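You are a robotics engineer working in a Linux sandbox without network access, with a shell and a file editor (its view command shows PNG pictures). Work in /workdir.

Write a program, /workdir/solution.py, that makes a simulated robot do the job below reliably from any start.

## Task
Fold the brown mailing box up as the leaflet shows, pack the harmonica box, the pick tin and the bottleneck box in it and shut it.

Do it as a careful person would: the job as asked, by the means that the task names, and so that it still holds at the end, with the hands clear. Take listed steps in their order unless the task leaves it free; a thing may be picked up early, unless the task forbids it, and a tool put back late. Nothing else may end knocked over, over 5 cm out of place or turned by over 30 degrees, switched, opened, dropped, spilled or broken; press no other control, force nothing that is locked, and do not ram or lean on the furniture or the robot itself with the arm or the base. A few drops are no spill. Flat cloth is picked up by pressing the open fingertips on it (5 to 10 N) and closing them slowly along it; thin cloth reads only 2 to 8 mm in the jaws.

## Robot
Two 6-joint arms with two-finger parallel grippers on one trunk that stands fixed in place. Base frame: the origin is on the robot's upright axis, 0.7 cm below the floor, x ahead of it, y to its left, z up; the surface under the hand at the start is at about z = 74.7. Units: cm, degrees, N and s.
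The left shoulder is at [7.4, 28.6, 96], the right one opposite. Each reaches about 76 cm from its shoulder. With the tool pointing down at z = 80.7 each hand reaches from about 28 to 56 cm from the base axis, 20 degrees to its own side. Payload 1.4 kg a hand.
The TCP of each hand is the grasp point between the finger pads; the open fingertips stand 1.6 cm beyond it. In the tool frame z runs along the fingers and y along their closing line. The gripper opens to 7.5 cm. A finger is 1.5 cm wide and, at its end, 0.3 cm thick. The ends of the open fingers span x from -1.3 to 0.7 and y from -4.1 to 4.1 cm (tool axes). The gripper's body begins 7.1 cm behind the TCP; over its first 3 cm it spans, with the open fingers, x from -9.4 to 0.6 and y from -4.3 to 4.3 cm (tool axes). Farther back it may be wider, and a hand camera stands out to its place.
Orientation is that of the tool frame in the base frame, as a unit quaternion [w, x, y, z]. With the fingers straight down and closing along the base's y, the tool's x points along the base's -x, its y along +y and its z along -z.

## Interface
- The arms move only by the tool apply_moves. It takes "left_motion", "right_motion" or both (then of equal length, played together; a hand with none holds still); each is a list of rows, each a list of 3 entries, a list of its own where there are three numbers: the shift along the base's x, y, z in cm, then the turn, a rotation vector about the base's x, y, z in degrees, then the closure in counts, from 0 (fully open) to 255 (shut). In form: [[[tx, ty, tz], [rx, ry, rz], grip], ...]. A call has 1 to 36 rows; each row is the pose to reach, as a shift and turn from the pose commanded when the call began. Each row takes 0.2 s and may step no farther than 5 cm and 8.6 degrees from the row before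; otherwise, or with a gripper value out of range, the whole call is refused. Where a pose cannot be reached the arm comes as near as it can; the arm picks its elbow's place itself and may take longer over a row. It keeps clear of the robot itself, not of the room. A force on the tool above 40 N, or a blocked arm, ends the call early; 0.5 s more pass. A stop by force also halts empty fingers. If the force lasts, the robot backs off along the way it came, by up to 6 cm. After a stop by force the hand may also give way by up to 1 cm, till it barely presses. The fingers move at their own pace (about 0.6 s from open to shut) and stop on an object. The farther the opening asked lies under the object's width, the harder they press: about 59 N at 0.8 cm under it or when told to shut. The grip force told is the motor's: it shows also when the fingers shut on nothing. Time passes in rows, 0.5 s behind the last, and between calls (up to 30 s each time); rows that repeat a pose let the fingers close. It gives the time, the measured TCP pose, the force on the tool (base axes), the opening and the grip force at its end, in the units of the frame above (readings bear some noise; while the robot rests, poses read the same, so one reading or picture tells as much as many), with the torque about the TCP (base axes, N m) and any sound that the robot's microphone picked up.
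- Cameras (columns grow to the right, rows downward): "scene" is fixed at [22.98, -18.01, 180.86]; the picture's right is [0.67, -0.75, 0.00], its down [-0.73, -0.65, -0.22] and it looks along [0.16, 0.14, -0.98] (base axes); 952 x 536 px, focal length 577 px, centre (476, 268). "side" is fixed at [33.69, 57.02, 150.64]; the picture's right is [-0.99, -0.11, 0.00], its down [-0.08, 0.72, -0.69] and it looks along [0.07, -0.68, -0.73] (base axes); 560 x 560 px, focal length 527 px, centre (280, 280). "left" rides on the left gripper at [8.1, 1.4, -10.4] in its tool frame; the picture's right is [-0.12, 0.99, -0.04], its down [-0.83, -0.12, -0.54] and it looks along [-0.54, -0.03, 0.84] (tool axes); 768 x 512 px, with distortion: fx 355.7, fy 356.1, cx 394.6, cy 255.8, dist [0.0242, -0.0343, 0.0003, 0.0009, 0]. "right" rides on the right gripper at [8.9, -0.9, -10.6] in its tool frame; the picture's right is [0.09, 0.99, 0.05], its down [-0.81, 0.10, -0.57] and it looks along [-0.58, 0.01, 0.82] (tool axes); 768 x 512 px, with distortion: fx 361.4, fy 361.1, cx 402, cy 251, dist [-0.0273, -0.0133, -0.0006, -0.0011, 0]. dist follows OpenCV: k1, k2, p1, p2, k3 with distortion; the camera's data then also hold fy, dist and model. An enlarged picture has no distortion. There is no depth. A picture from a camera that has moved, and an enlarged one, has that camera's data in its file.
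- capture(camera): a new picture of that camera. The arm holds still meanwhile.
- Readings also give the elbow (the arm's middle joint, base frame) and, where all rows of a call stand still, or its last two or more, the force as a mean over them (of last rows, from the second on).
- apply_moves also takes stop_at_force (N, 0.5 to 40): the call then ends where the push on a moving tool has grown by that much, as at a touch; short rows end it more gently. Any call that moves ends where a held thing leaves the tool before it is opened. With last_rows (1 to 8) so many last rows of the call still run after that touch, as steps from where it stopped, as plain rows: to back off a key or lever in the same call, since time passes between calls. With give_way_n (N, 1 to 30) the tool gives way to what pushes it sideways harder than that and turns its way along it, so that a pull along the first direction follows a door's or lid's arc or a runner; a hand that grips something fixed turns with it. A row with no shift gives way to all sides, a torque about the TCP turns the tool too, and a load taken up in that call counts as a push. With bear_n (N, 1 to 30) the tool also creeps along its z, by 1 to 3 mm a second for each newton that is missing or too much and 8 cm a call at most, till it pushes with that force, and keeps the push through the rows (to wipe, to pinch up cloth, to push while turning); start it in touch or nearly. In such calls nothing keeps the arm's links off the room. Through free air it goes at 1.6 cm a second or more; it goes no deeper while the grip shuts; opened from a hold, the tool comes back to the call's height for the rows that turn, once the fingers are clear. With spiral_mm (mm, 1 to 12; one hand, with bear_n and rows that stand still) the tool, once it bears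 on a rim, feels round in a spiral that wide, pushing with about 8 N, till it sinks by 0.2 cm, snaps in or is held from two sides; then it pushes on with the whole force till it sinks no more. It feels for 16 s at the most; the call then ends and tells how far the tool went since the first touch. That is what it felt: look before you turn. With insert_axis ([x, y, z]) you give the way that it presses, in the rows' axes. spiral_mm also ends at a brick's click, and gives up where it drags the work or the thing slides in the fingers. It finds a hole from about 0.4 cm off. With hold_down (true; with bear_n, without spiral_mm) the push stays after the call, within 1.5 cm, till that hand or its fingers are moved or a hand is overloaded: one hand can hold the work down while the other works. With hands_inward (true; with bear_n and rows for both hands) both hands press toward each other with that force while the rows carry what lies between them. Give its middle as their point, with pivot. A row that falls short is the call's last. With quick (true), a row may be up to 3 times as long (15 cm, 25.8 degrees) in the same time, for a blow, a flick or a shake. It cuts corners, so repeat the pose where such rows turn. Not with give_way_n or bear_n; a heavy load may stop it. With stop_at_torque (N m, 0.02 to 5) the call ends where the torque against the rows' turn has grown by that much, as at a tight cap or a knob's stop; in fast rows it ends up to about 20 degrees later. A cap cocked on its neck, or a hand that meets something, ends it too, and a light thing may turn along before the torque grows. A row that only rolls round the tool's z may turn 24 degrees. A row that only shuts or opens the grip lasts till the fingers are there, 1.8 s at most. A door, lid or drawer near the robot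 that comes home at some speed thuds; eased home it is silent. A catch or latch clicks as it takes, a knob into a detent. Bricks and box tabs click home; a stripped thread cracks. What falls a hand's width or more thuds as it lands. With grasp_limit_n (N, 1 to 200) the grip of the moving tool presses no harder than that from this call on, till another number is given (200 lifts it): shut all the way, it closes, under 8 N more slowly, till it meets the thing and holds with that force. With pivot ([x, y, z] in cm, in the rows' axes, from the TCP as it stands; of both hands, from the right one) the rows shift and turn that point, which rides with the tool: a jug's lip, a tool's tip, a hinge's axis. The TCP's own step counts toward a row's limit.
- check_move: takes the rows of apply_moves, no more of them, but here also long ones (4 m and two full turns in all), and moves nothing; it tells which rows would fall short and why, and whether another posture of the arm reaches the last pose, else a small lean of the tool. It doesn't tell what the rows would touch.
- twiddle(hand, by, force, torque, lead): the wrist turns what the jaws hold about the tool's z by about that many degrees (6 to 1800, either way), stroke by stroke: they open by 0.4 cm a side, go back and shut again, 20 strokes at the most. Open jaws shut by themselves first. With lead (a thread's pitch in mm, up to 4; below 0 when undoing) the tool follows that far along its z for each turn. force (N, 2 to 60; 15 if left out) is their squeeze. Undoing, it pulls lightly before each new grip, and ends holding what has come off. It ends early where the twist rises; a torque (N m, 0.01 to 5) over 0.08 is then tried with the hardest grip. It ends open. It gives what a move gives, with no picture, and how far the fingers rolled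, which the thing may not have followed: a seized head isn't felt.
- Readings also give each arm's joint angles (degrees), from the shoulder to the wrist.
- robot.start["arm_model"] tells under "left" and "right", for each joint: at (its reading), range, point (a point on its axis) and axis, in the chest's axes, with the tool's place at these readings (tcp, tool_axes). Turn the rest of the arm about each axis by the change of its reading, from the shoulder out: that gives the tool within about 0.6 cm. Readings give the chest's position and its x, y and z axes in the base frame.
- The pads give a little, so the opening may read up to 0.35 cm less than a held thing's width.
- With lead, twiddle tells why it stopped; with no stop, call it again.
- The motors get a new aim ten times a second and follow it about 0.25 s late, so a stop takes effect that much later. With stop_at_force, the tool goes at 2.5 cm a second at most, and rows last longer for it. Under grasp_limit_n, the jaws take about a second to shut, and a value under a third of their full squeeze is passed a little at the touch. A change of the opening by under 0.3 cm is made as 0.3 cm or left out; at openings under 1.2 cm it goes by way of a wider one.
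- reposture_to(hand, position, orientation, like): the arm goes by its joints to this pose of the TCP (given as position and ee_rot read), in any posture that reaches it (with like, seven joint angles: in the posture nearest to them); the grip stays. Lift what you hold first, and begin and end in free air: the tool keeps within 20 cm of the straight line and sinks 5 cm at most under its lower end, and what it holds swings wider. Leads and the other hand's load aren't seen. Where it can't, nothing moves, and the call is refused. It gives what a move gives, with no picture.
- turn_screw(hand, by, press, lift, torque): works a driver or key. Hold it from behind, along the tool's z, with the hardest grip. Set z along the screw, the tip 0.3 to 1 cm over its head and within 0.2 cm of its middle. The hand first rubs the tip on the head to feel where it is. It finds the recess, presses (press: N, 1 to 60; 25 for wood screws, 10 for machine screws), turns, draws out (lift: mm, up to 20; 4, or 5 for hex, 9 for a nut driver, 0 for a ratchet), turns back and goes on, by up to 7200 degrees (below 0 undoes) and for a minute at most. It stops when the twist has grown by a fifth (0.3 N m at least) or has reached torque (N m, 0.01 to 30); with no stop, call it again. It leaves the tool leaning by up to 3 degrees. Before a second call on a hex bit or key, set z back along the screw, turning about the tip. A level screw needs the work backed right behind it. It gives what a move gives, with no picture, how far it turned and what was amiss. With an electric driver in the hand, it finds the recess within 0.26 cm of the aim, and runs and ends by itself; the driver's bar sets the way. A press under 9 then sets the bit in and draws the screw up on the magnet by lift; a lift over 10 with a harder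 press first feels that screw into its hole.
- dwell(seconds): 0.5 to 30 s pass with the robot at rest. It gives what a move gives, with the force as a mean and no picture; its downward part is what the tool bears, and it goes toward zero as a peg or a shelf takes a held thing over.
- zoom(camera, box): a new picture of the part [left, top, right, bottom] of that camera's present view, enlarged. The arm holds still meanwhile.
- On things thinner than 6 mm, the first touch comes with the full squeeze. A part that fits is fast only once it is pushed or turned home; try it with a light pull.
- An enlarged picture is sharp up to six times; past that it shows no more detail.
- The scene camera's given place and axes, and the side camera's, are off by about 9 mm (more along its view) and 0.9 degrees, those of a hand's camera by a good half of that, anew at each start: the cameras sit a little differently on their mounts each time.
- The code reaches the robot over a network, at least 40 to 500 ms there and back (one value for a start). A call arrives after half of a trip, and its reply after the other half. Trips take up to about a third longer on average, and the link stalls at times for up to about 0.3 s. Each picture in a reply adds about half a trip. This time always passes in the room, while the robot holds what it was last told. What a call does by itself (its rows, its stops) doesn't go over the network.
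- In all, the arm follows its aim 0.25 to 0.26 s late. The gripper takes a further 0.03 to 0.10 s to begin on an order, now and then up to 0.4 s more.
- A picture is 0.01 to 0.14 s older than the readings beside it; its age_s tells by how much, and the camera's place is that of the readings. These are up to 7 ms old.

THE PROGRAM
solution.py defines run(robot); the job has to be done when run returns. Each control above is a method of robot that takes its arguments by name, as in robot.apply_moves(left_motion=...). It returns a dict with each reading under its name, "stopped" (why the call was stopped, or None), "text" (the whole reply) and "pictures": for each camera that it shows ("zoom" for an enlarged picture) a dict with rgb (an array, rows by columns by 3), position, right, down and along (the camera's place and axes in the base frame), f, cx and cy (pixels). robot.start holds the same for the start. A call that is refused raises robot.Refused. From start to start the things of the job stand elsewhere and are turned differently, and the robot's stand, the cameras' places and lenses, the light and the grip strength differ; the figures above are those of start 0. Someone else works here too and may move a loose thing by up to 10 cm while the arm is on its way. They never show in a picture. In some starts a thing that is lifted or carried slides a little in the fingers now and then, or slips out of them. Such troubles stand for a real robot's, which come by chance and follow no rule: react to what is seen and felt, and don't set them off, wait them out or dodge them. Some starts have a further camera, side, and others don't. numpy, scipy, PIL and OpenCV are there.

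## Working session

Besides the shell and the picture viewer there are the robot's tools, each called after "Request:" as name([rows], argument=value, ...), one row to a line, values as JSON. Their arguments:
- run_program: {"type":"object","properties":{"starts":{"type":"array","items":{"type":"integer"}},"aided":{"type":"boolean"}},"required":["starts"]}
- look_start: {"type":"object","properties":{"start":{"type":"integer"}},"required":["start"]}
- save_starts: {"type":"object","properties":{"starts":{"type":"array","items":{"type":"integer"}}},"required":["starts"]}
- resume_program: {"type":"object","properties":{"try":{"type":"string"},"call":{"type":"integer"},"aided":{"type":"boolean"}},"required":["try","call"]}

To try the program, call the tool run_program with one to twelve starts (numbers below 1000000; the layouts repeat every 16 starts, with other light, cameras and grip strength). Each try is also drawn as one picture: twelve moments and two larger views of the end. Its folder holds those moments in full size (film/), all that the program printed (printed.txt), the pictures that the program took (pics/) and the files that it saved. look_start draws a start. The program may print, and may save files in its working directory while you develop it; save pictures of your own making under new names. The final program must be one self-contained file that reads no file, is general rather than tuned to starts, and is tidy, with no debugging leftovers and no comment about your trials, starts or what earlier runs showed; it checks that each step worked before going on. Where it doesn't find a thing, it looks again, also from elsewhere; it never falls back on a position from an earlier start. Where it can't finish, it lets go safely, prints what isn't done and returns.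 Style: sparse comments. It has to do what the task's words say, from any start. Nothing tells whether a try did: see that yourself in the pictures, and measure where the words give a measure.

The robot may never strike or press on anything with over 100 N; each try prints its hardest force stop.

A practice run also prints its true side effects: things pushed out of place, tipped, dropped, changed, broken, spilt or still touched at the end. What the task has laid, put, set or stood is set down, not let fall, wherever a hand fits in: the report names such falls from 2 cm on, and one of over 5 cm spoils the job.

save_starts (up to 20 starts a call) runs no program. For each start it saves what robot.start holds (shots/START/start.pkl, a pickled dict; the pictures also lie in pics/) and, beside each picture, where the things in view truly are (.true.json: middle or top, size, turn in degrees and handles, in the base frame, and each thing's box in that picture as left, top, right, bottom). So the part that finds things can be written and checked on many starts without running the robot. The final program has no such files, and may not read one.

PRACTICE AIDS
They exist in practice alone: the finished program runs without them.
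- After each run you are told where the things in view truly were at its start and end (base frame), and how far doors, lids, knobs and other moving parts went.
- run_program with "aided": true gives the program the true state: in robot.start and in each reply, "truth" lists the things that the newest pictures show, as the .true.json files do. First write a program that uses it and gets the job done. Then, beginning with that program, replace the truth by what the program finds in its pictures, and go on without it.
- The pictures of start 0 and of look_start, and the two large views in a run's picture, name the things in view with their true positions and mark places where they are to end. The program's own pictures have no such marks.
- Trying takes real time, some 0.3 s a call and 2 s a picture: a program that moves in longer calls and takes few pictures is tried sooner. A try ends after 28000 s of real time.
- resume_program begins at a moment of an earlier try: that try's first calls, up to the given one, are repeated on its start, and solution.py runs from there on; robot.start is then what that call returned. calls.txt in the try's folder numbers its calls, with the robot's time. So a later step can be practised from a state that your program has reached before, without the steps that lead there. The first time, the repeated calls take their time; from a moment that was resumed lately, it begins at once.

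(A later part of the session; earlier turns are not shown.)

```bash
cd /workdir && cat src/pack.py src/plan.py
```

```text
# ---------------------------------------------------------------- packing

SLOTS = {'harmonica box': (0, 4.2, 180), 'pick tin': (-3.9, -2.4, 30), 'bottleneck box': (3.1, -2.7, 30)}
GENTLE = 9
FLIP, HERE, ABOVE = turned(EX, 180), np.eye(4), shifted(z=-7.5)


def item_grips(item, along=0.2, aside=12):
    """Ways to take a thing by its width, up to a share `along` it from its middle and leaning `aside`."""
    if item.round:
        ways = list(itertools.product([0], range(0, 360, 15), (0, 15, 30, 40, 46, 51), {12 - aside, 0, aside - 12}))
    else:
        ways = list(itertools.product(V(-along, 0, along) * item.size[0], (0, 180), range(-20, 51, 10), steps(-aside, aside, 12)))
    return (np.array([shifted(x, 0, -1.4 - abs(tilt) / 150) @ turned(EZ, yaw) @ lean(side) @ turned(-EY, tilt) @ shifted(z=1)
                      for x, yaw, tilt, side in ways]),
            np.array([abs(x) / 12 + abs(tilt) / 200 + abs(side) / 70 for x, _, tilt, side in ways]))


def drawing_grips(tilts, rolls, way, cost):
    ways = list(itertools.product(range(0, 360, 10), tilts, rolls))
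    poses = np.array([turned(EZ, yaw) @ turned(-EY, tilt) @ turned(EZ, roll) for yaw, tilt, roll in ways])
    return poses, np.array([cost + tilt / 150 for _, tilt, _ in ways]) + poses[:, :3, 2] @ way / 4


def slot(item, arrangement):
    """The poses on the box's floor that a thing may have when the three are turned and mirrored so."""
    (x, y, step), (turn, mirror) = SLOTS[item.name], arrangement
    return [turned(EZ, turn) @ lying(mirror * x, y, 2 * HALF_CARD, yaw) for yaw in range(0, 360, step)]


class Packer(Folder):
    arrangements = list(itertools.product((0, 90, 180, 270), (1, -1)))

    def in_box(self, item):
        return inv(self.box.T) @ item.T

    def unpacked(self):
        return [item for item in self.items if item.name not in self.contents]

    def slots(self, item):
        """The free places for a thing in the box; those of the arrangement begun with, if it has any."""
        taken = [other.prism for other in self.items if other.name in self.contents]
        points = np.concatenate([item.corners * share for share in (1, 0.6, 0.2)])
        for arrangements in (self.arrangements, Packer.arrangements):
            free = [T for each in arrangements for T in slot(item, each)
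                    if all(prism.beside(moved(self.box.T @ T, points)).min() > 0.2 for prism in taken)]
            if free:
                return free
        raise Trouble('the box has no room for the %s' % item.name)

    def plans(self, item, box, least=FAIR):
        """The ways to take a thing while the box lies so, each with a stroke that sets it down in that same grip."""
        def stroke(T, opening, back_off, which):
            stages = [Stage(ABOVE, opening), Stage(HERE, opening)]
            return Stroke(T @ FLIP, stages, (ways[which], costs[which]), [item.name, 'board', 'floor'], back_off)
        (ways, costs), width = item_grips(item), item.size[1]
        for arm, (play, extra) in itertools.product(self.arms, ((3.2, 0), (1.8, 0.3))):
            take = stroke(inv(box.T) @ item.T, min(width + play, FULL_OPENING), 3, ...)
            take_scores = self.scores(arm, take, box)
            good = take_scores >= least
            for T in self.slots(item) if good.any() else []:
                put = stroke(T, width + 1.2, 0, good)
                scores = np.minimum(self.scores(arm, put, box), take_scores[good])
                i = np.argmax(scores - put.costs - (scores < least))
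                if scores[i] >= least:
                    yield Option(scores[i], put.costs[i] + extra, take, arm, put.grips[i], None), put

    def place_for_packing(self):
        """Where the box should lie so that most of the things can be put in, or None if no place will do."""
        places, best, most = self.places(), None, 0
        for rank, box in enumerate(places[:30:3] + places[30::20][:60]):
            count = sum(any(self.plans(item, box)) for item in self.unpacked())
            if count > most:
                best, most = box, count
            if best and most + rank / 20 >= len(self.unpacked()):
                break
        return best

    def approach(self, item, option):
        """Brings the hand over a thing and looks whether it still lies there."""
        work, was = Work(self, option.stroke, option.arm, option.grip), item.T
        work.arrive()
        self.park(self.other(work.arm))
        if not self.spot(item, item.place, [work.arm.name, 'scene']):
            self.find(item)
            raise Mishap('the %s has moved' % item.name)
        turn = 0 if item.round else wrap(between(was, item.T)[2], 180)
        if norm((item.T - was)[:3, 3]) > 2 or abs(turn) > 12:
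            raise Mishap('the %s has moved' % item.name)
        item.lay(pose(item.place, rot(EZ, turn) @ was[:3, :3]))
        work.stroke.base = self.in_box(item) @ FLIP
        close = shifted(z=-3.5) @ work.stroke.stages[1].T
        work.go(close)
        self.home_in(work.arm, work.at(close))
        return work

    def pack(self, item, option, put):
        work = self.approach(item, option)
        work.go(HERE, step=1)
        work.go(None, 0, grasp_limit_n=GENTLE, rest=5)
        try:
            work.go(ABOVE, step=1.5)
            self.deliver(item, Work(self, put, work.arm, work.grip))
        except Mishap:
            self.deliver(item, work)
            raise
        self.arrangements = [each for each in self.arrangements if norm((slot(item, each)[0] - put.base)[:3, 3]) < 0.7]
        self.review(work.arm, 0.3)
        self.find(item, work.arm)
        if np.abs(moved(self.in_box(item), item.corners)[:, :2]).max() < 7.9:
            self.contents[item.name] = self.in_box(item)

    def deliver(self, item, work):
        """Sets a thing down at the end of a stroke, if the hand still has it."""
        arm, load, item.prism = work.arm, moved(inv(work.grip) @ FLIP, item.corners), None
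        if arm.opening > 1.5:
            self.travel(arm, work.at(ABOVE), 0, (load, np.zeros(len(load))))
            with contextlib.suppress(Mishap):
                self.review(arm, 0.2)
        if arm.opening > 1.5:
            work.go(ABOVE)
            self.home_in(arm, work.at(ABOVE))
            work.move([(shifted(z=-1),), (HERE, None, work.push(0, -3))], step=1, rest=2)
            self.go(arm, None, arm.opening + 1.3, NO_PUSH, rest=2)
            self.go(arm, work.at(ABOVE), step=1.5)
            item.lay(work.base @ FLIP)

    def drawings(self, item, arm):
        """Strokes that draw a thing nearer, in the jaws or hooked by the fingertips; from the box's wall, by its top."""
        def stroke(start, shift, ways, opening=0, press=0):
            stages = [Stage(pose(start + offset), opening, press=press) for offset in (-6 * EZ, 0 * EZ, shift)]
            return Stroke(self.in_box(item) @ FLIP, stages, ways, [item.name, 'board'], 3, only=arm)
        (length, width, height), inside = item.size, PANELS['floor'].beside(self.in_box(item)[:3, 3]) < 0
        best = unit(((self.box.at(0, 0, 0) if inside else V(6, 30 * arm.side, 0)) - item.place) * [1, 1, 0]) @ (item.T @ FLIP)[:3, :3]
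        if inside:
            return [stroke(-height * EZ, 2.5 * best, drawing_grips((0, 20), (-100, 0, 100), best, 0), press=3)]
        strokes = [stroke(0 * EZ, 5 * best, item_grips(item, 0.36, 24), min(width + 1.8, FULL_OPENING))]
        for swerve in (0, 55, -55):
            way = rot(EZ, swerve) @ best
            edge = -way * width / 2 if item.round else V(0.25 * length, -width / 2, 0) * np.sign(way)
            if item.round or abs(way[1]) > 0.5:
                ways = drawing_grips((45, 51, 57), (-100, 100), best, 0.7 + abs(swerve) / 80)
                strokes += [stroke(edge + (0.9 - height) * EZ - 2.2 * way, 8 * way, ways)]
        return strokes

    def draw(self, items):
        """Shifts a thing that can't be taken where it lies: from the box's wall, or toward the robot."""
        options = [(self.choose(self.drawings(item, self.left) + self.drawings(item, self.right), self.box), item) for item in items]
        option, item = max(options, key=lambda pair: pair[0].score - pair[1].place[0] / 100)
        if option.arm is None:
            raise Trouble('no hand reaches the %s' % item.name)
        work = self.approach(item, option)
        _, start, end = work.stroke.stages
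        work.go(start.T, step=0.8)
        work.go(None, 0, work.push(0, -start.press), grasp_limit_n=GENTLE, rest=5)
        work.go(end.T, step=0.7, rest=2)
        work.move([(None, start.opening, NO_PUSH), (shifted(z=-8) @ end.T,)], step=1.5)
        item.lay(work.base @ end.T @ inv(start.T) @ FLIP)
        self.find(item, work.arm)

    def pack_next(self):
        for item in self.items:
            if item.name in self.contents:
                item.lay(self.box.T @ self.contents[item.name])
            elif not item.prism:
                self.find(item)
        for item in self.unpacked():
            plans = list(self.plans(item, self.box, FAIR / 2))
            if plans:
                return self.pack(item, *max(plans, key=lambda plan: plan[0].score - plan[0].cost))
        place = self.place_for_packing()
        if place and place.way:
            self.carry(place.way)
        else:
            self.draw(self.unpacked())


# ---------------------------------------------------------------- the job

class Job(Packer):
    def until(self, done, act, tries=3):
        for _ in range(tries):
            if done():
                break
            try:
                act()
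            except Mishap:
                self.recover()
        return done()

    def bend(self, name, wanted, least, act, tries=3):
        """Works on a crease till it stays at the wanted angle, or at the least that will do."""
        if not self.until(lambda: self.box[name] >= wanted, act, tries) and self.box[name] < least:
            raise Trouble('the %s stays at %d degrees' % (name, self.box[name]))

    def let_go(self, arm):
        """Sets down the box if the hand holds it, and takes the hand off whatever it may touch."""
        work, arm.holding = arm.holding, None
        if work:
            self.park(self.other(arm))
            with contextlib.suppress(Mishap):
                if not arm.empty:
                    self.rock(work, 'back', self.box['tip'], 0)
            self.belief.loosen(['back'], abs(self.box['tip']) / 3)
            self.belief.expect('tip', 0, 0.01)
        self.go(arm, None, None, NO_PUSH)
        if work or arm.opening > arm.wanted_opening + 0.12:
            self.go(arm, None, min(arm.opening + 2.5, FULL_OPENING), rest=2)
        if arm.tip[2] < self.box['z'] + 10:
            self.go(arm, arm.aim @ shifted(z=-6), step=1.5)

    def clear_hands(self):
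        for arm in sorted(self.arms, key=lambda arm: bool(arm.holding)):
            self.let_go(arm)
        for arm in self.arms:
            self.park(arm)

    def recover(self):
        self.clear_hands()
        self.belief.loosen(PLACE, 2)
        self.belief.loosen(NAMES[1:], 3)
        for again, cameras in enumerate(self.vantages([self.box.at(0, 0, 8)])):
            if self.look(cameras, self.outcomes, 30 if again else 14):
                self.outcomes = UNCHANGED
                return
        raise Trouble('the box is not to be seen')

    def raise_flap(self, name, lean_to, bend_to, wanted, least):
        def act():
            if PANELS[name].parent == 'lid' and self.box['tip'] < 35:
                self.lay_lid(TIPPED)
            elif self.box[name] < BROKEN:
                self.break_crease(name)
            elif self.box[name] < RAISED:
                self.stand_up(name, lean_to)
            else:
                self.overbend(name, bend_to)
        self.bend(name, wanted, least, act, 14)

    def handier_first(self, kind):
        return sorted((kind + '+', kind + '-'), key=lambda name: abs((self.box.T @ self.box.crease(name))[0, 3] - 41))

    def fold_sides(self):
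        for name in self.handier_first('side'):
            self.raise_flap(name, 125, 152, 74, 68)

    def fold_ears(self):
        for side in '+-':
            self.bend('front ear' + side, 70, 65, lambda: self.fold_ear('front ear' + side, 132))
        for side in '+-':
            self.bend('back ear' + side, 84, 76, lambda: self.fold_ear('back ear' + side, 152))

    def fold_front(self):
        def act():
            if self.box['front'] > 80 and self.box['top'] + self.box['inner'] > 150:
                self.press_front()
            else:
                self.roll_front()
        self.bend('front', 15, 10, self.lift_front)
        if not self.until(lambda: self.clicks, act, 5):
            raise Trouble('the tabs have not clicked')

    def fold_back(self):
        self.lid_spread = True
        self.bend('back', 12, 9, self.lift_back)
        self.bend('back', 30, 20, self.raise_back)

    def fold_wings(self):
        self.raise_flap('flap', 108, 108, 48, 42)
        for name in self.handier_first('wing'):
            self.raise_flap(name, 125, 160, 84, 80)
        self.lid_spread = False
        self.until(lambda: not self.holder, self.set_down)

    def set_down(self):
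        self.lay_lid(0)
        place = self.place_for_packing()
        if place and place.way:
            self.carry(place.way)
        self.release(self.holder)

    def pack_all(self):
        for arm in self.arms:
            self.park(arm)
        for item in self.items:
            self.find(item)
        if not self.until(lambda: not self.unpacked(), self.pack_next, 24):
            raise Trouble('the %s is not in the box' % self.unpacked()[0].name)
        self.items = []

    def shut_lid(self):
        if not self.until(lambda: self.box['back'] + self.box['lid'] > 177 and self.box['flap'] > 65, self.shut, 5):
            raise Trouble('the lid stays open')


def run(robot):
    job = Job(robot)
    todo = [('find the blank', job.survey), ('fold up the sides', job.fold_sides), ('fold in the ears', job.fold_ears),
            ('roll the front wall', job.fold_front), ('fold up the back wall', job.fold_back),
            ('fold the wings and the flap', job.fold_wings), ('pack the three things', job.pack_all), ('shut the lid', job.shut_lid)]
    try:
        while todo:
            todo[0][1]()
            todo.pop(0)
    except (Trouble, robot.Refused, ValueError, IndexError, np.linalg.LinAlgError, cv2.error) as trouble:
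        print('Not done: %s (%s).' % (', '.join(name for name, _ in todo), trouble))
    job.clear_hands()


# ---------------------------------------------------------------- planning

TIP_BALLS, FINGER_BALLS = 12, 52
HOLD = force(-12 * EZ)
FAIR = 0.25
Option = collections.namedtuple('Option', 'score cost stroke arm grip hold')
Stage = collections.namedtuple('Stage', 'T opening angles floor press', defaults=({}, np.eye(4), 0))


def lean(degrees):
    return turned(-EX, degrees)


def spot(out, up, inward=0.0):
    """A hand's frame beside a crease, with the jaws across it and leaning `inward`."""
    return shifted(0, out, -up) @ lean(inward)


def on_flap(angle, radius):
    """The frame of a hand that holds a flap by its faces, `radius` from the crease."""
    return lean(angle - 90) @ shifted(z=-radius)


def grips(places, tilts, cost):
    """Ways to set the hand in a frame: along its x, tilted about the closing line, either way round."""
    ways = list(itertools.product(places, tilts, (0, 180)))
    return (np.array([shifted(x) @ turned(EY, tilt) @ turned(EZ, flip) for x, tilt, flip in ways]),
            np.array([cost(x, tilt) for x, tilt, _ in ways]))


def pokes():
    """Ways to point shut fingers at a spot from above."""
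    tilts = [(0, 0)] + list(itertools.product((20, 38), range(0, 360, 45)))
    Rs = np.array([rot(EZ, way) @ rot(EX, tilt) @ rot(EZ, roll) @ DOWN for tilt, way in tilts for roll in range(0, 360, 45)])
    return pose(R=Rs)


def gap(balls, others):
    (P, r), (Q, s) = balls, others
    Q, s = Q.reshape(-1, 3), np.broadcast_to(s, Q.shape[:-1]).ravel()
    return ((cdist(P.reshape(-1, 3), Q) - s).min(1).reshape(P.shape[:-1]) - r).min(-1)


def hand_at(arm, T, opening):
    balls = hand_balls(opening, arm.camera)
    return moved(T, balls[:, :3]), balls[:, 3]


def nearest(distances, held):
    """The least of these distances; the fingers may touch what is `held`."""
    for name in distances.keys() & held:
        distances[name][..., :FINGER_BALLS] = np.inf
    return np.min(list(distances.values()), 0)


def room(balls, box, floor=None, held=()):
    """How far balls are from the table and the box. In the blank's frame, if the floor's pose in it is given."""
    P, r = balls
    distances = box.distances(P, floor)
    distances['table'] = P[..., 2] - (box['z'] if floor is None else 0)
    return (nearest(distances, held) - r)[..., TIP_BALLS if held else 0:].min(-1)


class Stroke:
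    """A hand's work on the box: its stages in the frame `base`, the grips to choose from and the panels it touches."""

    def __init__(self, base, stages, ways, held, back_off=4.0, helper=None, only=None):
        self.base, self.stages, (self.grips, self.costs) = base, stages, ways
        self.held, self.back_off, self.helper, self.only = held, back_off, helper, only
        first = base @ stages[0].T @ self.grips @ shifted(z=-back_off)
        self.poses = np.stack([first] + [stage.floor @ base @ stage.T @ self.grips for stage in stages], 1)
        self.rooms = None

    def room(self, arm, box):
        if self.rooms is None:
            self.rooms = np.min([room(hand_at(arm, self.poses[:, i], stage.opening), box.but(stage.angles), stage.floor, self.held)
                                 for i, stage in enumerate(self.stages[:1] + self.stages)], 0)
        return 0.5 + self.rooms


class Planner(Rig):
    """Scores are in cm of clearance, or the like of it; 1 is ample and 0 is none."""

    lid_spread = False

    def clear_of_things(self, balls, held=(), floor=None):
        """How far balls are from the things on the table; the box's contents go with it if its floor is given a pose."""
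        P, r = balls
        inside = P if floor is None else moved(self.box.T @ inv(floor), P)
        distances = {name: prism.distance(inside if name in self.contents else P) for name, prism in self.things.items()}
        return (nearest({**distances, 'far': 0 * P[..., 0] + 30}, held) - r).min(-1)

    def scores(self, arm, stroke, box):
        poses = box.T @ stroke.poses
        scores = np.minimum(arm.ease(poses).min(1), 1)
        if scores.max() <= 0:
            return scores
        limits = [scores, stroke.room(arm, box)]
        for i, stage in enumerate(stroke.stages, 1):
            hand = hand_at(arm, poses[:, i], stage.opening)
            limits += [self.clear_of_things(hand, stroke.held, box.T @ stage.floor) / 1.5]
            if stage.press:
                limits += [arm.ease(Posture(arm.side, poses[:, i]).pushing(force(-stage.press * EZ))),
                           -self.table.beside(hand[0][:, :TIP_BALLS]).max(1) / 2]
        if self.other(arm).holding:
            limits += [(gap(self.bulk(arm, poses), self.bulk(self.other(arm), self.other(arm).holding.on(box))).min(1) - 1) / 4]
        return np.min(limits, 0)

    def bulk(self, arm, T=None):
        return arm.bulk(Posture(arm.side, arm.pose if T is None else T))

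    def way_cost(self, arm, T):
        return np.abs(Posture(arm.side, T).q - Posture(arm.side, arm.pose).q).max(-1) / 1000

    def options(self, stroke, box):
        """The best grips for a stroke; where it needs a helper, each with the best hold of the other hand."""
        for arm in [arm for arm in self.arms if not arm.holding and stroke.only in (None, arm)]:
            scores = self.scores(arm, stroke, box)
            costs = stroke.costs + self.way_cost(arm, box.T @ stroke.poses[:, 0])
            best = [i for i in np.argsort(costs - scores) if scores[i] > 0]
            if best and not stroke.helper:
                yield Option(scores[best[0]], costs[best[0]], stroke, arm, stroke.grips[best[0]], None)
            elif best:
                holds, poses, hold_scores, hold_costs = self.holds(self.other(arm), stroke, box)
                helper, radii = self.bulk(self.other(arm), box.T @ poses)
                for i in best[::len(best) // 20 + 1]:
                    worker = self.bulk(arm, box.T @ stroke.poses[i])[0].reshape(poses.shape[1], -1, len(radii), 3)
                    apart = np.min([gap((helper[:, k], radii), (balls, radii)) for k, balls in enumerate(worker)], 0)
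                    both = np.minimum(np.minimum(hold_scores, scores[i]), (apart - 1) / 4)
                    j = np.argmax(both - hold_costs - (both <= 0))
                    yield Option(both[j], hold_costs[j] + costs[i], stroke, arm, stroke.grips[i], holds[j])

    def choose(self, strokes, box):
        options = [option for stroke in strokes for option in self.options(stroke, box) if option.score > 0]
        return max(options, key=lambda o: o.score - o.cost - (o.score < FAIR), default=Option(0, 0, None, None, None, None))

    def holds(self, arm, stroke, box):
        """The ways in which `arm` can steady the box: grips, poses, scores and costs. By default shut fingers press on it."""
        if isinstance(stroke.helper, Stroke):
            ways = stroke.helper
            return ways.grips, ways.poses, self.scores(arm, ways, box), ways.costs + self.way_cost(arm, box.T @ ways.poses[:, 0])
        states = [box.but(stage.angles) for stage in stroke.stages[::-2]]
        points = block((-5.5, 0, 5.5), (-5.5, 0, 6.5), [0.3])
        for name, ys in (('lid', (17, 24)), ('front', [-12])):
            if name in stroke.helper and all(abs(state[n]) < 4 for state in states for n in lineage(name)):
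                points += block((-4.5, 4.5), ys, [0.3])
        poses = np.concatenate(np.array([pose(p) for p in points])[:, None] @ pokes())
        scores = np.minimum(arm.ease(Posture(arm.side, box.T @ poses).pushing(HOLD)), arm.ease(box.T @ poses @ shifted(z=-4)))
        keep = np.argsort(-scores)[:max((scores > 0).sum(), 1)]
        poses, scores = poses[keep], np.minimum(scores[keep], 1)
        for state in states:
            scores = np.minimum(scores, room(hand_at(arm, poses, 0), state, np.eye(4), ['floor']) * 1.5)
        stays = np.abs(box.T @ poses - arm.aim).max((1, 2)) < 1
        stays &= self.way_cost(arm, box.T @ poses) < 0.008
        return poses, poses[:, None], scores, self.way_cost(arm, box.T @ poses) + 0.5 * (1 + poses[:, 2, 2]) + 0.2 * ~stays

    def lid_room(self, T):
        """How far from other things and the robot's shelf the lid would lie, while it is raised and laid on the table."""
        outline = self.box.but({'tip': 0, 'back': 0, 'lid': 0}).outline()
        P = moved(T, outline[outline[:, 1] > 14.7])
        return np.minimum(self.clear_of_things((P, 0)), P[..., 0].min(-1) - 14) if self.lid_spread else np.inf

    def places(self):
        """The poses that the box can be slid to, each with its way there; those first where both hands reach all round it."""
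        box = self.box
        here, step = V(*(box[key] for key in PLACE)), V(2, 3, 10)
        low, high = np.int32((V((25, -22, here[2] - 205), (51, 43, here[2] + 205)) - here) / step)
        cells = np.array(sorted(block(*map(range, np.minimum(low, 0), np.maximum(high, 0) + 1)), key=any))
        goals = here + cells * step
        T = pose(goals * [1, 1, 0] + box['z'] * EZ, from_rotvec(goals * EZ))
        outline = moved(T, box.but({'tip': 0, 'back': box['back'] - box['tip'] / 3}).outline())
        support = self.table.beside(moved(T, np.array(block((-4, 4), (-13, 14), [0]) + [(0, 29, 0)]))).max(1)
        shelf = (outline[..., 0] + 7 * (outline[..., 2] < box['z'] + 2.5)).min(1) - 15
        limits = [self.clear_of_things((outline, 0), floor=T) - 0.3, shelf, 65 - outline[..., 0].max(1), -support]
        good = (limits[0] > 0.5) & (self.lid_room(T) > 1.3)
        for arm in [arm for arm in self.arms if arm.holding]:
            limits += [arm.ease(T @ arm.holding.held) - 0.1]
            good &= (arm.ease(T @ arm.holding.held @ shifted(z=-5)) > 0) & (arm.ease(T @ inv(box.T) @ arm.holding.on(box)) > FAIR)
        free = np.all([limit > min(limit[0] - 0.1, 0) for limit in limits], 0)
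        goals, good, tree = goals[free], (good & (np.min(limits, 0) > 0))[free], KDTree(cells[free])
        lengths, before = dijkstra(tree.sparse_distance_matrix(tree, 1.8, output_type='coo_matrix'), indices=0, return_predecessors=True)
        boxes = [box.but(dict(zip(PLACE, goal))) for goal in goals]
        for i in np.argsort(lengths):
            boxes[i].way = boxes[before[i]].way + [boxes[i]] if before[i] >= 0 else []
        off = np.column_stack([goals[:, 0] - 40, goals[:, 1] + 5 * cosd(goals[:, 2]), wrap(goals[:, 2], 180) / 4])
        return [boxes[i] for i in np.argsort(norm(off, axis=1) + 1.2 * lengths) if good[i] and lengths[i] < np.inf]

    def place_for(self, rate, score):
        """A place for the box that rates well, or None if none beats this score."""
        best = None
        for rank, box in enumerate(self.places()):
            there = rate(box)
            if there > score + 0.05:
                best, score = box, there
            if best and score > max(0.75 - rank / 400, 0.35):
                break
        return best

    def route(self, arm, goal, opening, load=None):
        """Poses on a clear way to `goal`, or None. `load` is what the hand holds, as balls in its frame."""
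        def blend(at):
            return np.maximum(1 - np.abs(at[:, None] - np.arange(4)), 0)
        ends, box, rng = np.array([arm.aim, goal]), self.box, np.random.default_rng(0)
        q = Posture(arm.side, ends).q
        shares = np.r_[np.linspace(0, 1, 8, False), np.linspace(1, 2, 26, False), np.linspace(2, 3, 9)]
        seeds = Posture(arm.side, np.array([[shifted(z=max(box['z'] + height - T[2, 3], 0)) @ T for T in ends]
                                            for height in (0, 7, 12, 18, 26, 34)])).q
        for scatter, count, slack in ((0, 1, 0.1), (10, 6, 0.3), (25, 12, 0.4), (10, 8, 0.5), (20, 12, 0.7), (6, 8, 1.0)):
            vias = np.concatenate([seeds + (k > 0) * scatter * rng.normal(size=seeds.shape) * V(1, 0.5, 0.5, 1, 1, 2) for k in range(count)])
            knots = np.array([[q[0], *pair, q[1]] for pair in np.clip(vias, [-140, -60, 48, -77, -75, -108], [140, 100, 160, 77, 75, 108])])
            T = hand_pose(arm.side, blend(shares) @ knots)
            hand, bulk = hand_at(arm, T, max(opening, arm.opening)), self.bulk(arm, T)
            parts = [hand, (bulk[0][..., 4:, :], bulk[1][4:])] + ([(moved(T, load[0]), load[1])] if load else [])
            clear = np.min([np.minimum(room(part, box), self.clear_of_things(part)) for part in parts]
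                           + [6 * arm.ease(T), gap(bulk, self.bulk(self.other(arm))) - 1.5], 0)
            turn = np.degrees(norm(np.diff(T[..., :3, :3], axis=1), axis=(2, 3)) / 1.414)
            rows = np.cumsum(np.maximum(norm(np.diff(T[..., :3, 3], axis=1), axis=2) / 3.8, turn / 7.2), 1)
            rows = np.pad(rows, ((0, 0), (1, 0)))
            needed = np.minimum(np.minimum(clear[:, :1] + 0.5 * rows, clear[:, -1:] + 0.5 * (rows[:, -1:] - rows)) - 0.4, 2.0)
            short = np.maximum(needed - clear, 0).max(1)
            ranks = np.argsort(rows[:, -1] + 40 * short)
            i, seeds = ranks[0], knots[ranks[:6], 1:3] if scatter else seeds
            if short[i] < slack:
                return [*hand_pose(arm.side, blend(np.interp(steps(0, rows[i, -1], 1), rows[i], shares)[1:-1]) @ knots[i]), goal]
        return None

    def travel(self, arm, goal, opening=None, load=None):
        opening = arm.wanted_opening if opening is None else opening
        self.let_up(arm)
        way = self.route(arm, goal, opening, load)
        if way is None or gap(self.bulk(arm, goal), self.bulk(self.other(arm))) < 2:
            self.park(self.other(arm))
            way = self.route(arm, goal, opening, load)
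        if way is None or not self.move(arm, [(T, opening) for T in way], step=4.4, turn=8):
            raise Mishap('the %s hand found no clear way' % arm.name)
        self.regain(arm)

    def park(self, arm):
        if arm.holding:
            return
        self.let_up(arm)
        goal = pose((17, 54 * arm.side, 99), rot(EZ, 50 * arm.side) @ DOWN)
        if norm(goal - arm.aim) > 1:
            self.move(arm, [(T,) for T in self.route(arm, goal, arm.opening) or [arm.aim]], step=4.4, turn=8)

    def let_up(self, arm):
        """Takes a hand off the blank that it has been steadying."""
        if arm.push.any():
            self.move(arm, [(None, None, NO_PUSH), (arm.aim @ shifted(z=-4),)])

    def steady(self, arm, hold):
        T = self.box.T @ hold
        if not (arm.push.any() and self.way_cost(arm, T) < 0.008 and norm(T - arm.aim) < 2):
            self.travel(arm, T @ shifted(z=-4), 0)
            self.move(arm, [(T @ shifted(z=-1),), (T,), (None, None, HOLD)], step=1.5)
```

```bash
cd /workdir && cat src/base.py src/rig.py src/belief.py
```

```text
"""Folds a card mailing box from its flat blank, packs three things into it and shuts it."""
import collections
import contextlib
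import copy
import itertools
import re

import cv2
import numpy as np
from numpy.linalg import inv, norm
from scipy.fft import fft2, ifft2
from scipy.sparse.csgraph import dijkstra
from scipy.spatial import KDTree
from scipy.spatial.distance import cdist
from scipy.spatial.transform import Rotation

EX, EY, EZ = np.eye(3)


class Trouble(Exception):
    """A step that can't be finished."""


class Mishap(Trouble):
    """A stroke that was cut short and may be tried again."""


def V(*values):
    return np.array(values, float)


def unit(v):
    return np.asarray(v, float) / np.linalg.norm(v, axis=-1, keepdims=True)


def dot(a, b):
    return (a * b).sum(-1)


def sind(a):
    return np.sin(np.radians(a))


def cosd(a):
    return np.cos(np.radians(a))


def heading(a):
    return V(cosd(a), sind(a))


def atand(y, x):
    return np.degrees(np.arctan2(y, x))


def wrap(a, period=360):
    return (a + period / 2) % period - period / 2


def from_rotvec(v):
    return Rotation.from_rotvec(np.radians(v)).as_matrix()


def rotvec(R):
    return np.degrees(Rotation.from_matrix(R).as_rotvec())


def rot(axis, degrees):
    return cv2.Rodrigues(unit(axis) * np.radians(degrees))[0]


def frame(z, x):
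    z = unit(z)
    x = unit(np.asarray(x, float) - z * np.dot(x, z))
    return np.column_stack([x, np.cross(z, x), z])


def pose(p=(0, 0, 0), R=np.eye(3)):
    T = np.zeros(np.shape(R)[:-2] + (4, 4))
    T[..., :3, :3], T[..., :3, 3], T[..., 3, 3] = R, p, 1
    return T


def split(T):
    return T[..., :3, 3], T[..., :3, :3]


def moved(T, points):
    return points @ np.swapaxes(T[..., :3, :3], -1, -2) + T[..., None, :3, 3]


def shifted(x=0.0, y=0.0, z=0.0):
    return pose((x, y, z))


def turned(axis, degrees):
    return pose(R=rot(axis, degrees))


def lying(x, y, z, yaw):
    return pose((x, y, z), rot(EZ, yaw))


def steps(first, last, step):
    return np.linspace(first, last, int(abs(last - first) / step + 1.99))


DOWN = frame(-EZ, -EX)


class Prism:
    """All that lies over the convex hull of some points, up to a height."""

    def __init__(self, points, top=0.0, within=0.001):
        hull = cv2.approxPolyDP(cv2.convexHull(np.float32(points)[:, :2].copy()), within, True)[:, 0].astype(float)
        self.normals = unit((np.roll(hull, -1, 0) - hull)[:, ::-1] * [1, -1])
        self.offsets, self.top = dot(self.normals, hull), top

    def beside(self, P):
        return np.max([P[..., 0] * a + P[..., 1] * b - c for (a, b), c in zip(self.normals, self.offsets)], 0)

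    def distance(self, P):
        return np.hypot(np.maximum(self.beside(P), 0), np.maximum(P[..., 2] - self.top, 0))


# ---------------------------------------------------------------- the robot

def find_fingertip(view, tip, R, y):
    """The picture point of the fingertip's corner that is expected at `y` along the closing line, or None."""
    centre = view.project(tip + R @ V(0.55, y, 0))
    up = unit(centre - view.project(tip + R @ V(0.6, y + 0.05 * np.sign(y), -1)))
    right, k, step = V(-up[1], up[0]), view.f[0] / np.linalg.norm(tip - view.p), 0.02
    a, b = np.arange(-1.8, 1.8, step), np.arange(1.8, -3, -step)
    red = view.sample(view.rgb, centre + k * (a[None, :, None] * right + b[:, None, None] * up)).max(2)
    dark = cv2.threshold(red, 0, 1, cv2.THRESH_BINARY_INV + cv2.THRESH_OTSU)[1]
    dark = cv2.morphologyEx(dark, cv2.MORPH_OPEN, np.ones((11, 7), np.uint8))
    count, labels, stats, _ = cv2.connectedComponentsWithStats(dark)
    if count < 2:
        return None
    i = 1 + np.argmax(stats[1:, cv2.CC_STAT_AREA])
    finger, top = labels == i, stats[i, cv2.CC_STAT_TOP]
    if not 3 < top < len(b) - 55 or finger[top + 10].sum() * step > 0.75 or finger[top + 50].sum() * step > 1.6:
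        return None
    return centre + k * ((a[0] + np.flatnonzero(finger[top + 4]).mean() * step) * right + (b[top] + step / 2) * up)


class Rig:
    clicks = 0

    def __init__(self, robot):
        self.robot = robot
        self.left, self.right = self.arms = [Arm(name, robot.start) for name in ('left', 'right')]
        self.fixed = {name: View(pic) for name, pic in robot.start['pictures'].items() if name in ('scene', 'side')}
        self.belief = Belief()
        for arm in self.arms:
            arm.error = self.belief.x[self.belief.part[arm.name + ' arm']]

    @property
    def box(self):
        return self.belief.box

    def other(self, arm):
        return self.right if arm is self.left else self.left

    def call(self, control, **arguments):
        reply = getattr(self.robot, control)(**arguments)
        self.clicks += len(re.findall('heard:.*click', reply['text']))
        if 'left_position' in reply:
            for arm in self.arms:
                arm.read(reply)
        return reply

    def move(self, arm, path, step=3.0, turn=7.0, rest=0, resumes=4, **options):
        """Takes a hand through waypoints (pose, opening, push); what is left out or None stays."""
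        now, rows = (arm.aim, arm.wanted_opening, arm.push), []
        for waypoint in path:
            goal = [old if new is None else new for new, old in itertools.zip_longest(waypoint, now)]
            shift = between(now[0], goal[0])
            asked = between(*(Posture(arm.side, T).pushing(push) for T, _, push in (now, goal)))
            count = int(max(norm(shift[3:]) / step, norm(shift[:3]) / turn, norm(asked[3:]) / 4.4, norm(asked[:3]) / 8,
                            norm((goal[2] - now[2])[:3]) / 4, 0.1) + 0.99)
            rows += [(nudged(now[0], shift * u), goal[1], now[2] + (goal[2] - now[2]) * u) for u in np.arange(1, count + 1) / count]
            now = goal
        rows += rows[-1:] * rest
        return all(self.play(arm, rows[i:i + 36], options, resumes) for i in range(0, len(rows), 36))

    def play(self, arm, rows, options, resumes):
        wanted = [arm.as_read(T, push) for T, _, push in rows]
        poses = [Posture(arm.side, T).pushing(row[2]) for T, row in zip(wanted, rows)]
        motion = [[((T - arm.sent) @ V(*-TIP, 1))[:3].tolist(), rotvec((T @ inv(arm.sent))[:3, :3]).tolist(),
                   int(np.clip(round(255 * (1 - row[1] / FULL_OPENING)), 0, 255))] for T, row in zip(poses, rows)]
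        reply = self.call('apply_moves', **{arm.name + '_motion': motion}, **options)
        short = re.search(r'row (\d+):.*?short by ([\d.]+) cm and ([\d.]+)', reply['text'])
        before, last = arm.sent, int(short.group(1)) - 1 if short else -1
        arm.wanted, (_, arm.wanted_opening, arm.push), arm.sent = wanted[last], rows[last], poses[last]
        if reply['stopped']:
            other = self.other(arm)
            held, push = other.aim, other.push
            for each in self.arms:
                each.wanted, each.sent, each.push, each.astray = each.reading, each.reading, NO_PUSH, True
            if not (resumes and re.search(r'left the tool|\(%s hand\)' % other.name, reply['text'])):
                return False
            row = re.search(r'stopped in row (\d+)', reply['text'])
            return ((not push.any() or self.go(other, held, None, push))
                    and self.move(arm, rows[int(row.group(1)) - 1 if row else -1:], resumes=resumes - 1, **options))
        if short:
            back = between(poses[last], ([before] + poses)[last])
            back *= min(1, (float(short.group(2)) + float(short.group(3)) / 5) / (norm(back[3:]) + norm(back[:3]) / 5 + 0.01))
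            arm.wanted, arm.sent, arm.astray = nudged(arm.wanted, back), nudged(arm.sent, back), True
        return norm(rows[last][0] - rows[-1][0]) < 0.5

    def go(self, arm, T=None, opening=None, push=None, **options):
        return self.move(arm, [(T, opening, push)], **options)

    def hold(self, seconds=8):
        self.call('dwell', seconds=seconds)

    def regain(self, arm):
        """After a stop the commanded pose is only roughly known; in free air this sets it anew."""
        if arm.astray:
            p, R = split(arm.sent @ pose(-TIP))
            try:
                self.call('reposture_to', hand=arm.name, position=p.tolist(), orientation=np.roll(Rotation.from_matrix(R).as_quat(), 1).tolist())
                arm.astray = False
            except self.robot.Refused:
                pass

    def home_in(self, arm, T, within=0.15, tries=2):
        """Makes up for the joints' friction till the hand is where it should be."""
        for _ in range(tries):
            miss = T[:3, 3] - arm.tip
            if norm(miss) > within:
                self.go(arm, pose(miss * min(1, 1.5 / norm(miss))) @ arm.aim)

    def view(self, camera, centre=None, size=None):
        """A new picture, enlarged to `size` cm around `centre` if that is given, placed by the present estimate."""
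        arm = {'left': self.left, 'right': self.right}.get(camera)
        if centre is None:
            view = View(self.call('capture', camera=camera)['pictures'][camera])
        else:
            whole = self.view(camera) if arm else self.fixed[camera]
            if not arm:
                whole.place(self.belief.x[self.belief.part[camera]].copy())
            half = min(whole.f[0] * size / 2 / np.linalg.norm(centre - whole.p), whole.h / 2 - 1)
            middle = np.clip(whole.project(centre), half, V(whole.w, whole.h) - half)
            part = [int(v) for v in (*(middle - half), *(middle + half))]
            view = View(self.call('zoom', camera=camera, box=part)['pictures']['zoom'])
        return self.placed(view, camera)

    def placed(self, view, camera):
        arm = {'left': self.left, 'right': self.right}.get(camera)
        part = self.belief.part
        view.terms = np.zeros((6, len(self.belief.x)))
        if arm:
            posture = Posture(arm.side, arm.reading)
            J = posture.joint_effects() * JOINT_SCATTER
            view.pivot, view.scatter = posture.tip, J @ J.T + np.diag(np.repeat([0.1, 0.04], 3) ** 2)
            view.terms[:, part[camera + ' arm']] = posture.error_terms(arm.push)
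            view.terms[:, part[camera]] = np.kron(np.eye(2), posture.R)
        else:
            view.terms[:, part[camera]] = np.eye(6)
            view.scatter = np.diag(np.repeat([0.015, 0.03], 3) ** 2)
        view.place(view.terms @ self.belief.x)
        for each in self.arms:
            T = each.pose
            for piece in hand_pieces(each.opening, each.camera)[:6 if each is arm else None]:
                view.hide(moved(T, piece), 0.25 if each is arm else 0.6)
            for a, b, radius in Posture(each.side, T).links() if each is not arm else []:
                view.hide(np.linspace(a, b, 6), radius + 0.5)
        return view

    def sight_fingers(self, arm):
        """Learns from the fingertips in a hand's picture how its camera sits on the hand."""
        view = self.view(arm.name, arm.tip, 10)
        view.place(np.zeros(6))
        ys = [0.0] if arm.opening < 0.3 else [s * (arm.opening / 2 + 0.12) for s in (1, -1)]
        tip, R = split(arm.reading)
        found = [find_fingertip(view, tip, R, y) for y in ys]
        if any(uv is None for uv in found):
            return False
        corners = moved(arm.reading, np.array([(0.55, y, 0) for y in ys]))
        expected = view.project(corners)
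        A = np.zeros((expected.size, len(self.belief.x)))
        for j, nudge in enumerate(np.kron(np.eye(2), R).T):
            view.place(0.05 * nudge)
            A[:, self.belief.part[arm.name].start + j] = (view.project(corners) - expected).ravel() / 0.05
        self.belief.measure(A, (np.array(found) - expected).ravel(), 0.003 * view.f[0])
        return True


class Fit:
    """Fits the box and the camera's shift to a view's edges; they are `mean` + `basis` @ x, with x of spread 1."""

    def __init__(self, view, mean, basis):
        rng = np.random.default_rng(0)
        self.x = np.zeros(basis.shape[1])
        for width, starts in ((1.0, 12), (0.5, 6), (0.2, 3), (0.05, 1), (0.0, 1)):
            self.put(view, mean + basis @ self.x)
            lines = EdgeLines(view, self.box, basis, width)
            blurs = [lines.spread * b for b in (0.7, 0.5, 0.35, 0.35, 0.25, 0.18, 0.12, 0.08, 0.05, 0.05)]
            runs = [settle(lines, rng.normal(size=len(self.x)) * width * 0.8 * (j > 1), -self.x,
                           blurs[(0, 5, 2)[min(j, 2)]:]) for j in range(starts)]
            step, self.H, like, self.score = max(runs, key=lambda r: r[3])
            self.x = self.x + step
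        self.put(view, mean + basis @ self.x)
        cut = lines.weight * (EDGE_CREASE[lines.k] == 0)
        self.support = float(cut @ like / (cut.sum() + 1e-6))
        self.good = self.support > 0.35 and cut @ like > 15

    def put(self, view, values):
        self.box = Box(zip(KEYS, values))
        view.place(values[len(KEYS):])


class Belief:
    """A Kalman estimate of the box, of both arms' errors and of where the cameras truly sit."""

    def __init__(self):
        mount, stand = np.r_[[0.4] * 3, [0.4] * 3], np.r_[[1.0] * 3, [0.9] * 3]
        parts = {'box': (0, np.full(len(KEYS), 0.1)), 'left arm': (ARM_ERROR, ARM_DOUBT), 'right arm': (ARM_ERROR, ARM_DOUBT),
                 'left': (0, mount), 'right': (0, mount), 'scene': (0, stand), 'side': (0, stand)}
        ends = np.cumsum([len(doubt) for _, doubt in parts.values()])
        self.part = {name: slice(end - len(parts[name][1]), end) for name, end in zip(parts, ends)}
        self.x = np.concatenate([mean + 0 * doubt for mean, doubt in parts.values()])
        self.C = np.diag(np.concatenate([doubt for _, doubt in parts.values()]) ** 2)
        self.locked = set()

    @property
    def box(self):
        return Box(zip(KEYS, self.x))

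    def expect(self, key, value, doubt):
        i = KEYS.index(key)
        self.C[i, :] = self.C[:, i] = 0
        self.x[i], self.C[i, i] = value, doubt ** 2

    def lock(self, angles):
        self.locked.update(angles)
        for name, angle in angles.items():
            self.expect(name, angle, 0.3)

    def loosen(self, keys, doubt):
        for i in map(KEYS.index, set(keys) - self.locked):
            self.C[i, i] += doubt ** 2

    def measure(self, A, values, noise):
        gain = self.C @ A.T @ np.linalg.inv(A @ self.C @ A.T + noise ** 2 * np.eye(len(A)))
        self.x += gain @ (values - A @ self.x)
        self.C -= gain @ A @ self.C

    def prior(self, view):
        """Mean and basis of the box and the view's shift, and how the whole estimate follows them."""
        M = np.vstack([np.eye(len(self.x))[self.part['box']], view.terms])
        cov = M @ self.C @ M.T
        cov[-6:, -6:] += view.scatter
        basis = np.linalg.cholesky(cov + 1e-8 * np.eye(len(cov)))
        return M @ self.x, basis, np.linalg.solve(basis, M @ self.C).T

    def absorb(self, view):
        mean, basis, follow = self.prior(view)
        fit = Fit(view, mean, basis)
        if fit.good:
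            self.x += follow @ fit.x
            self.C -= follow @ (np.eye(len(mean)) - np.linalg.inv(fit.H)) @ follow.T
        view.place((mean + basis @ fit.x * fit.good)[len(KEYS):])
        return fit

    def weigh(self, views, guesses):
        """Takes in views under the guess that explains them best. A guess is its odds and {key: (value, doubt)}.

        Tells the largest share of the box's edges that one of the views bears out.
        """
        outcomes = []
        for odds, guess in guesses:
            belief = copy.deepcopy(self)
            for key, (value, doubt) in guess.items():
                belief.expect(key, value, doubt)
            fits = [belief.absorb(view) for view in views]
            outcomes.append((odds + sum(fit.score for fit in fits), belief, fits))
        _, best, fits = max(outcomes, key=lambda outcome: outcome[0])
        support = max(fit.support * fit.good for fit in fits)
        if support > SEEN:
            self.x[:], self.C = best.x, best.C
        return support
```

```bash
cd /workdir && for k in 0 2 3 10 11; do echo "== $k"; ./lg 085_start$k 200 'MARK shut_lid' | tail -4; done
```

```text
== 0
runs/085_start0
== 2
runs/085_start2
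== 3
runs/085_start3
== 10
runs/085_start10
== 11
runs/085_start11
```

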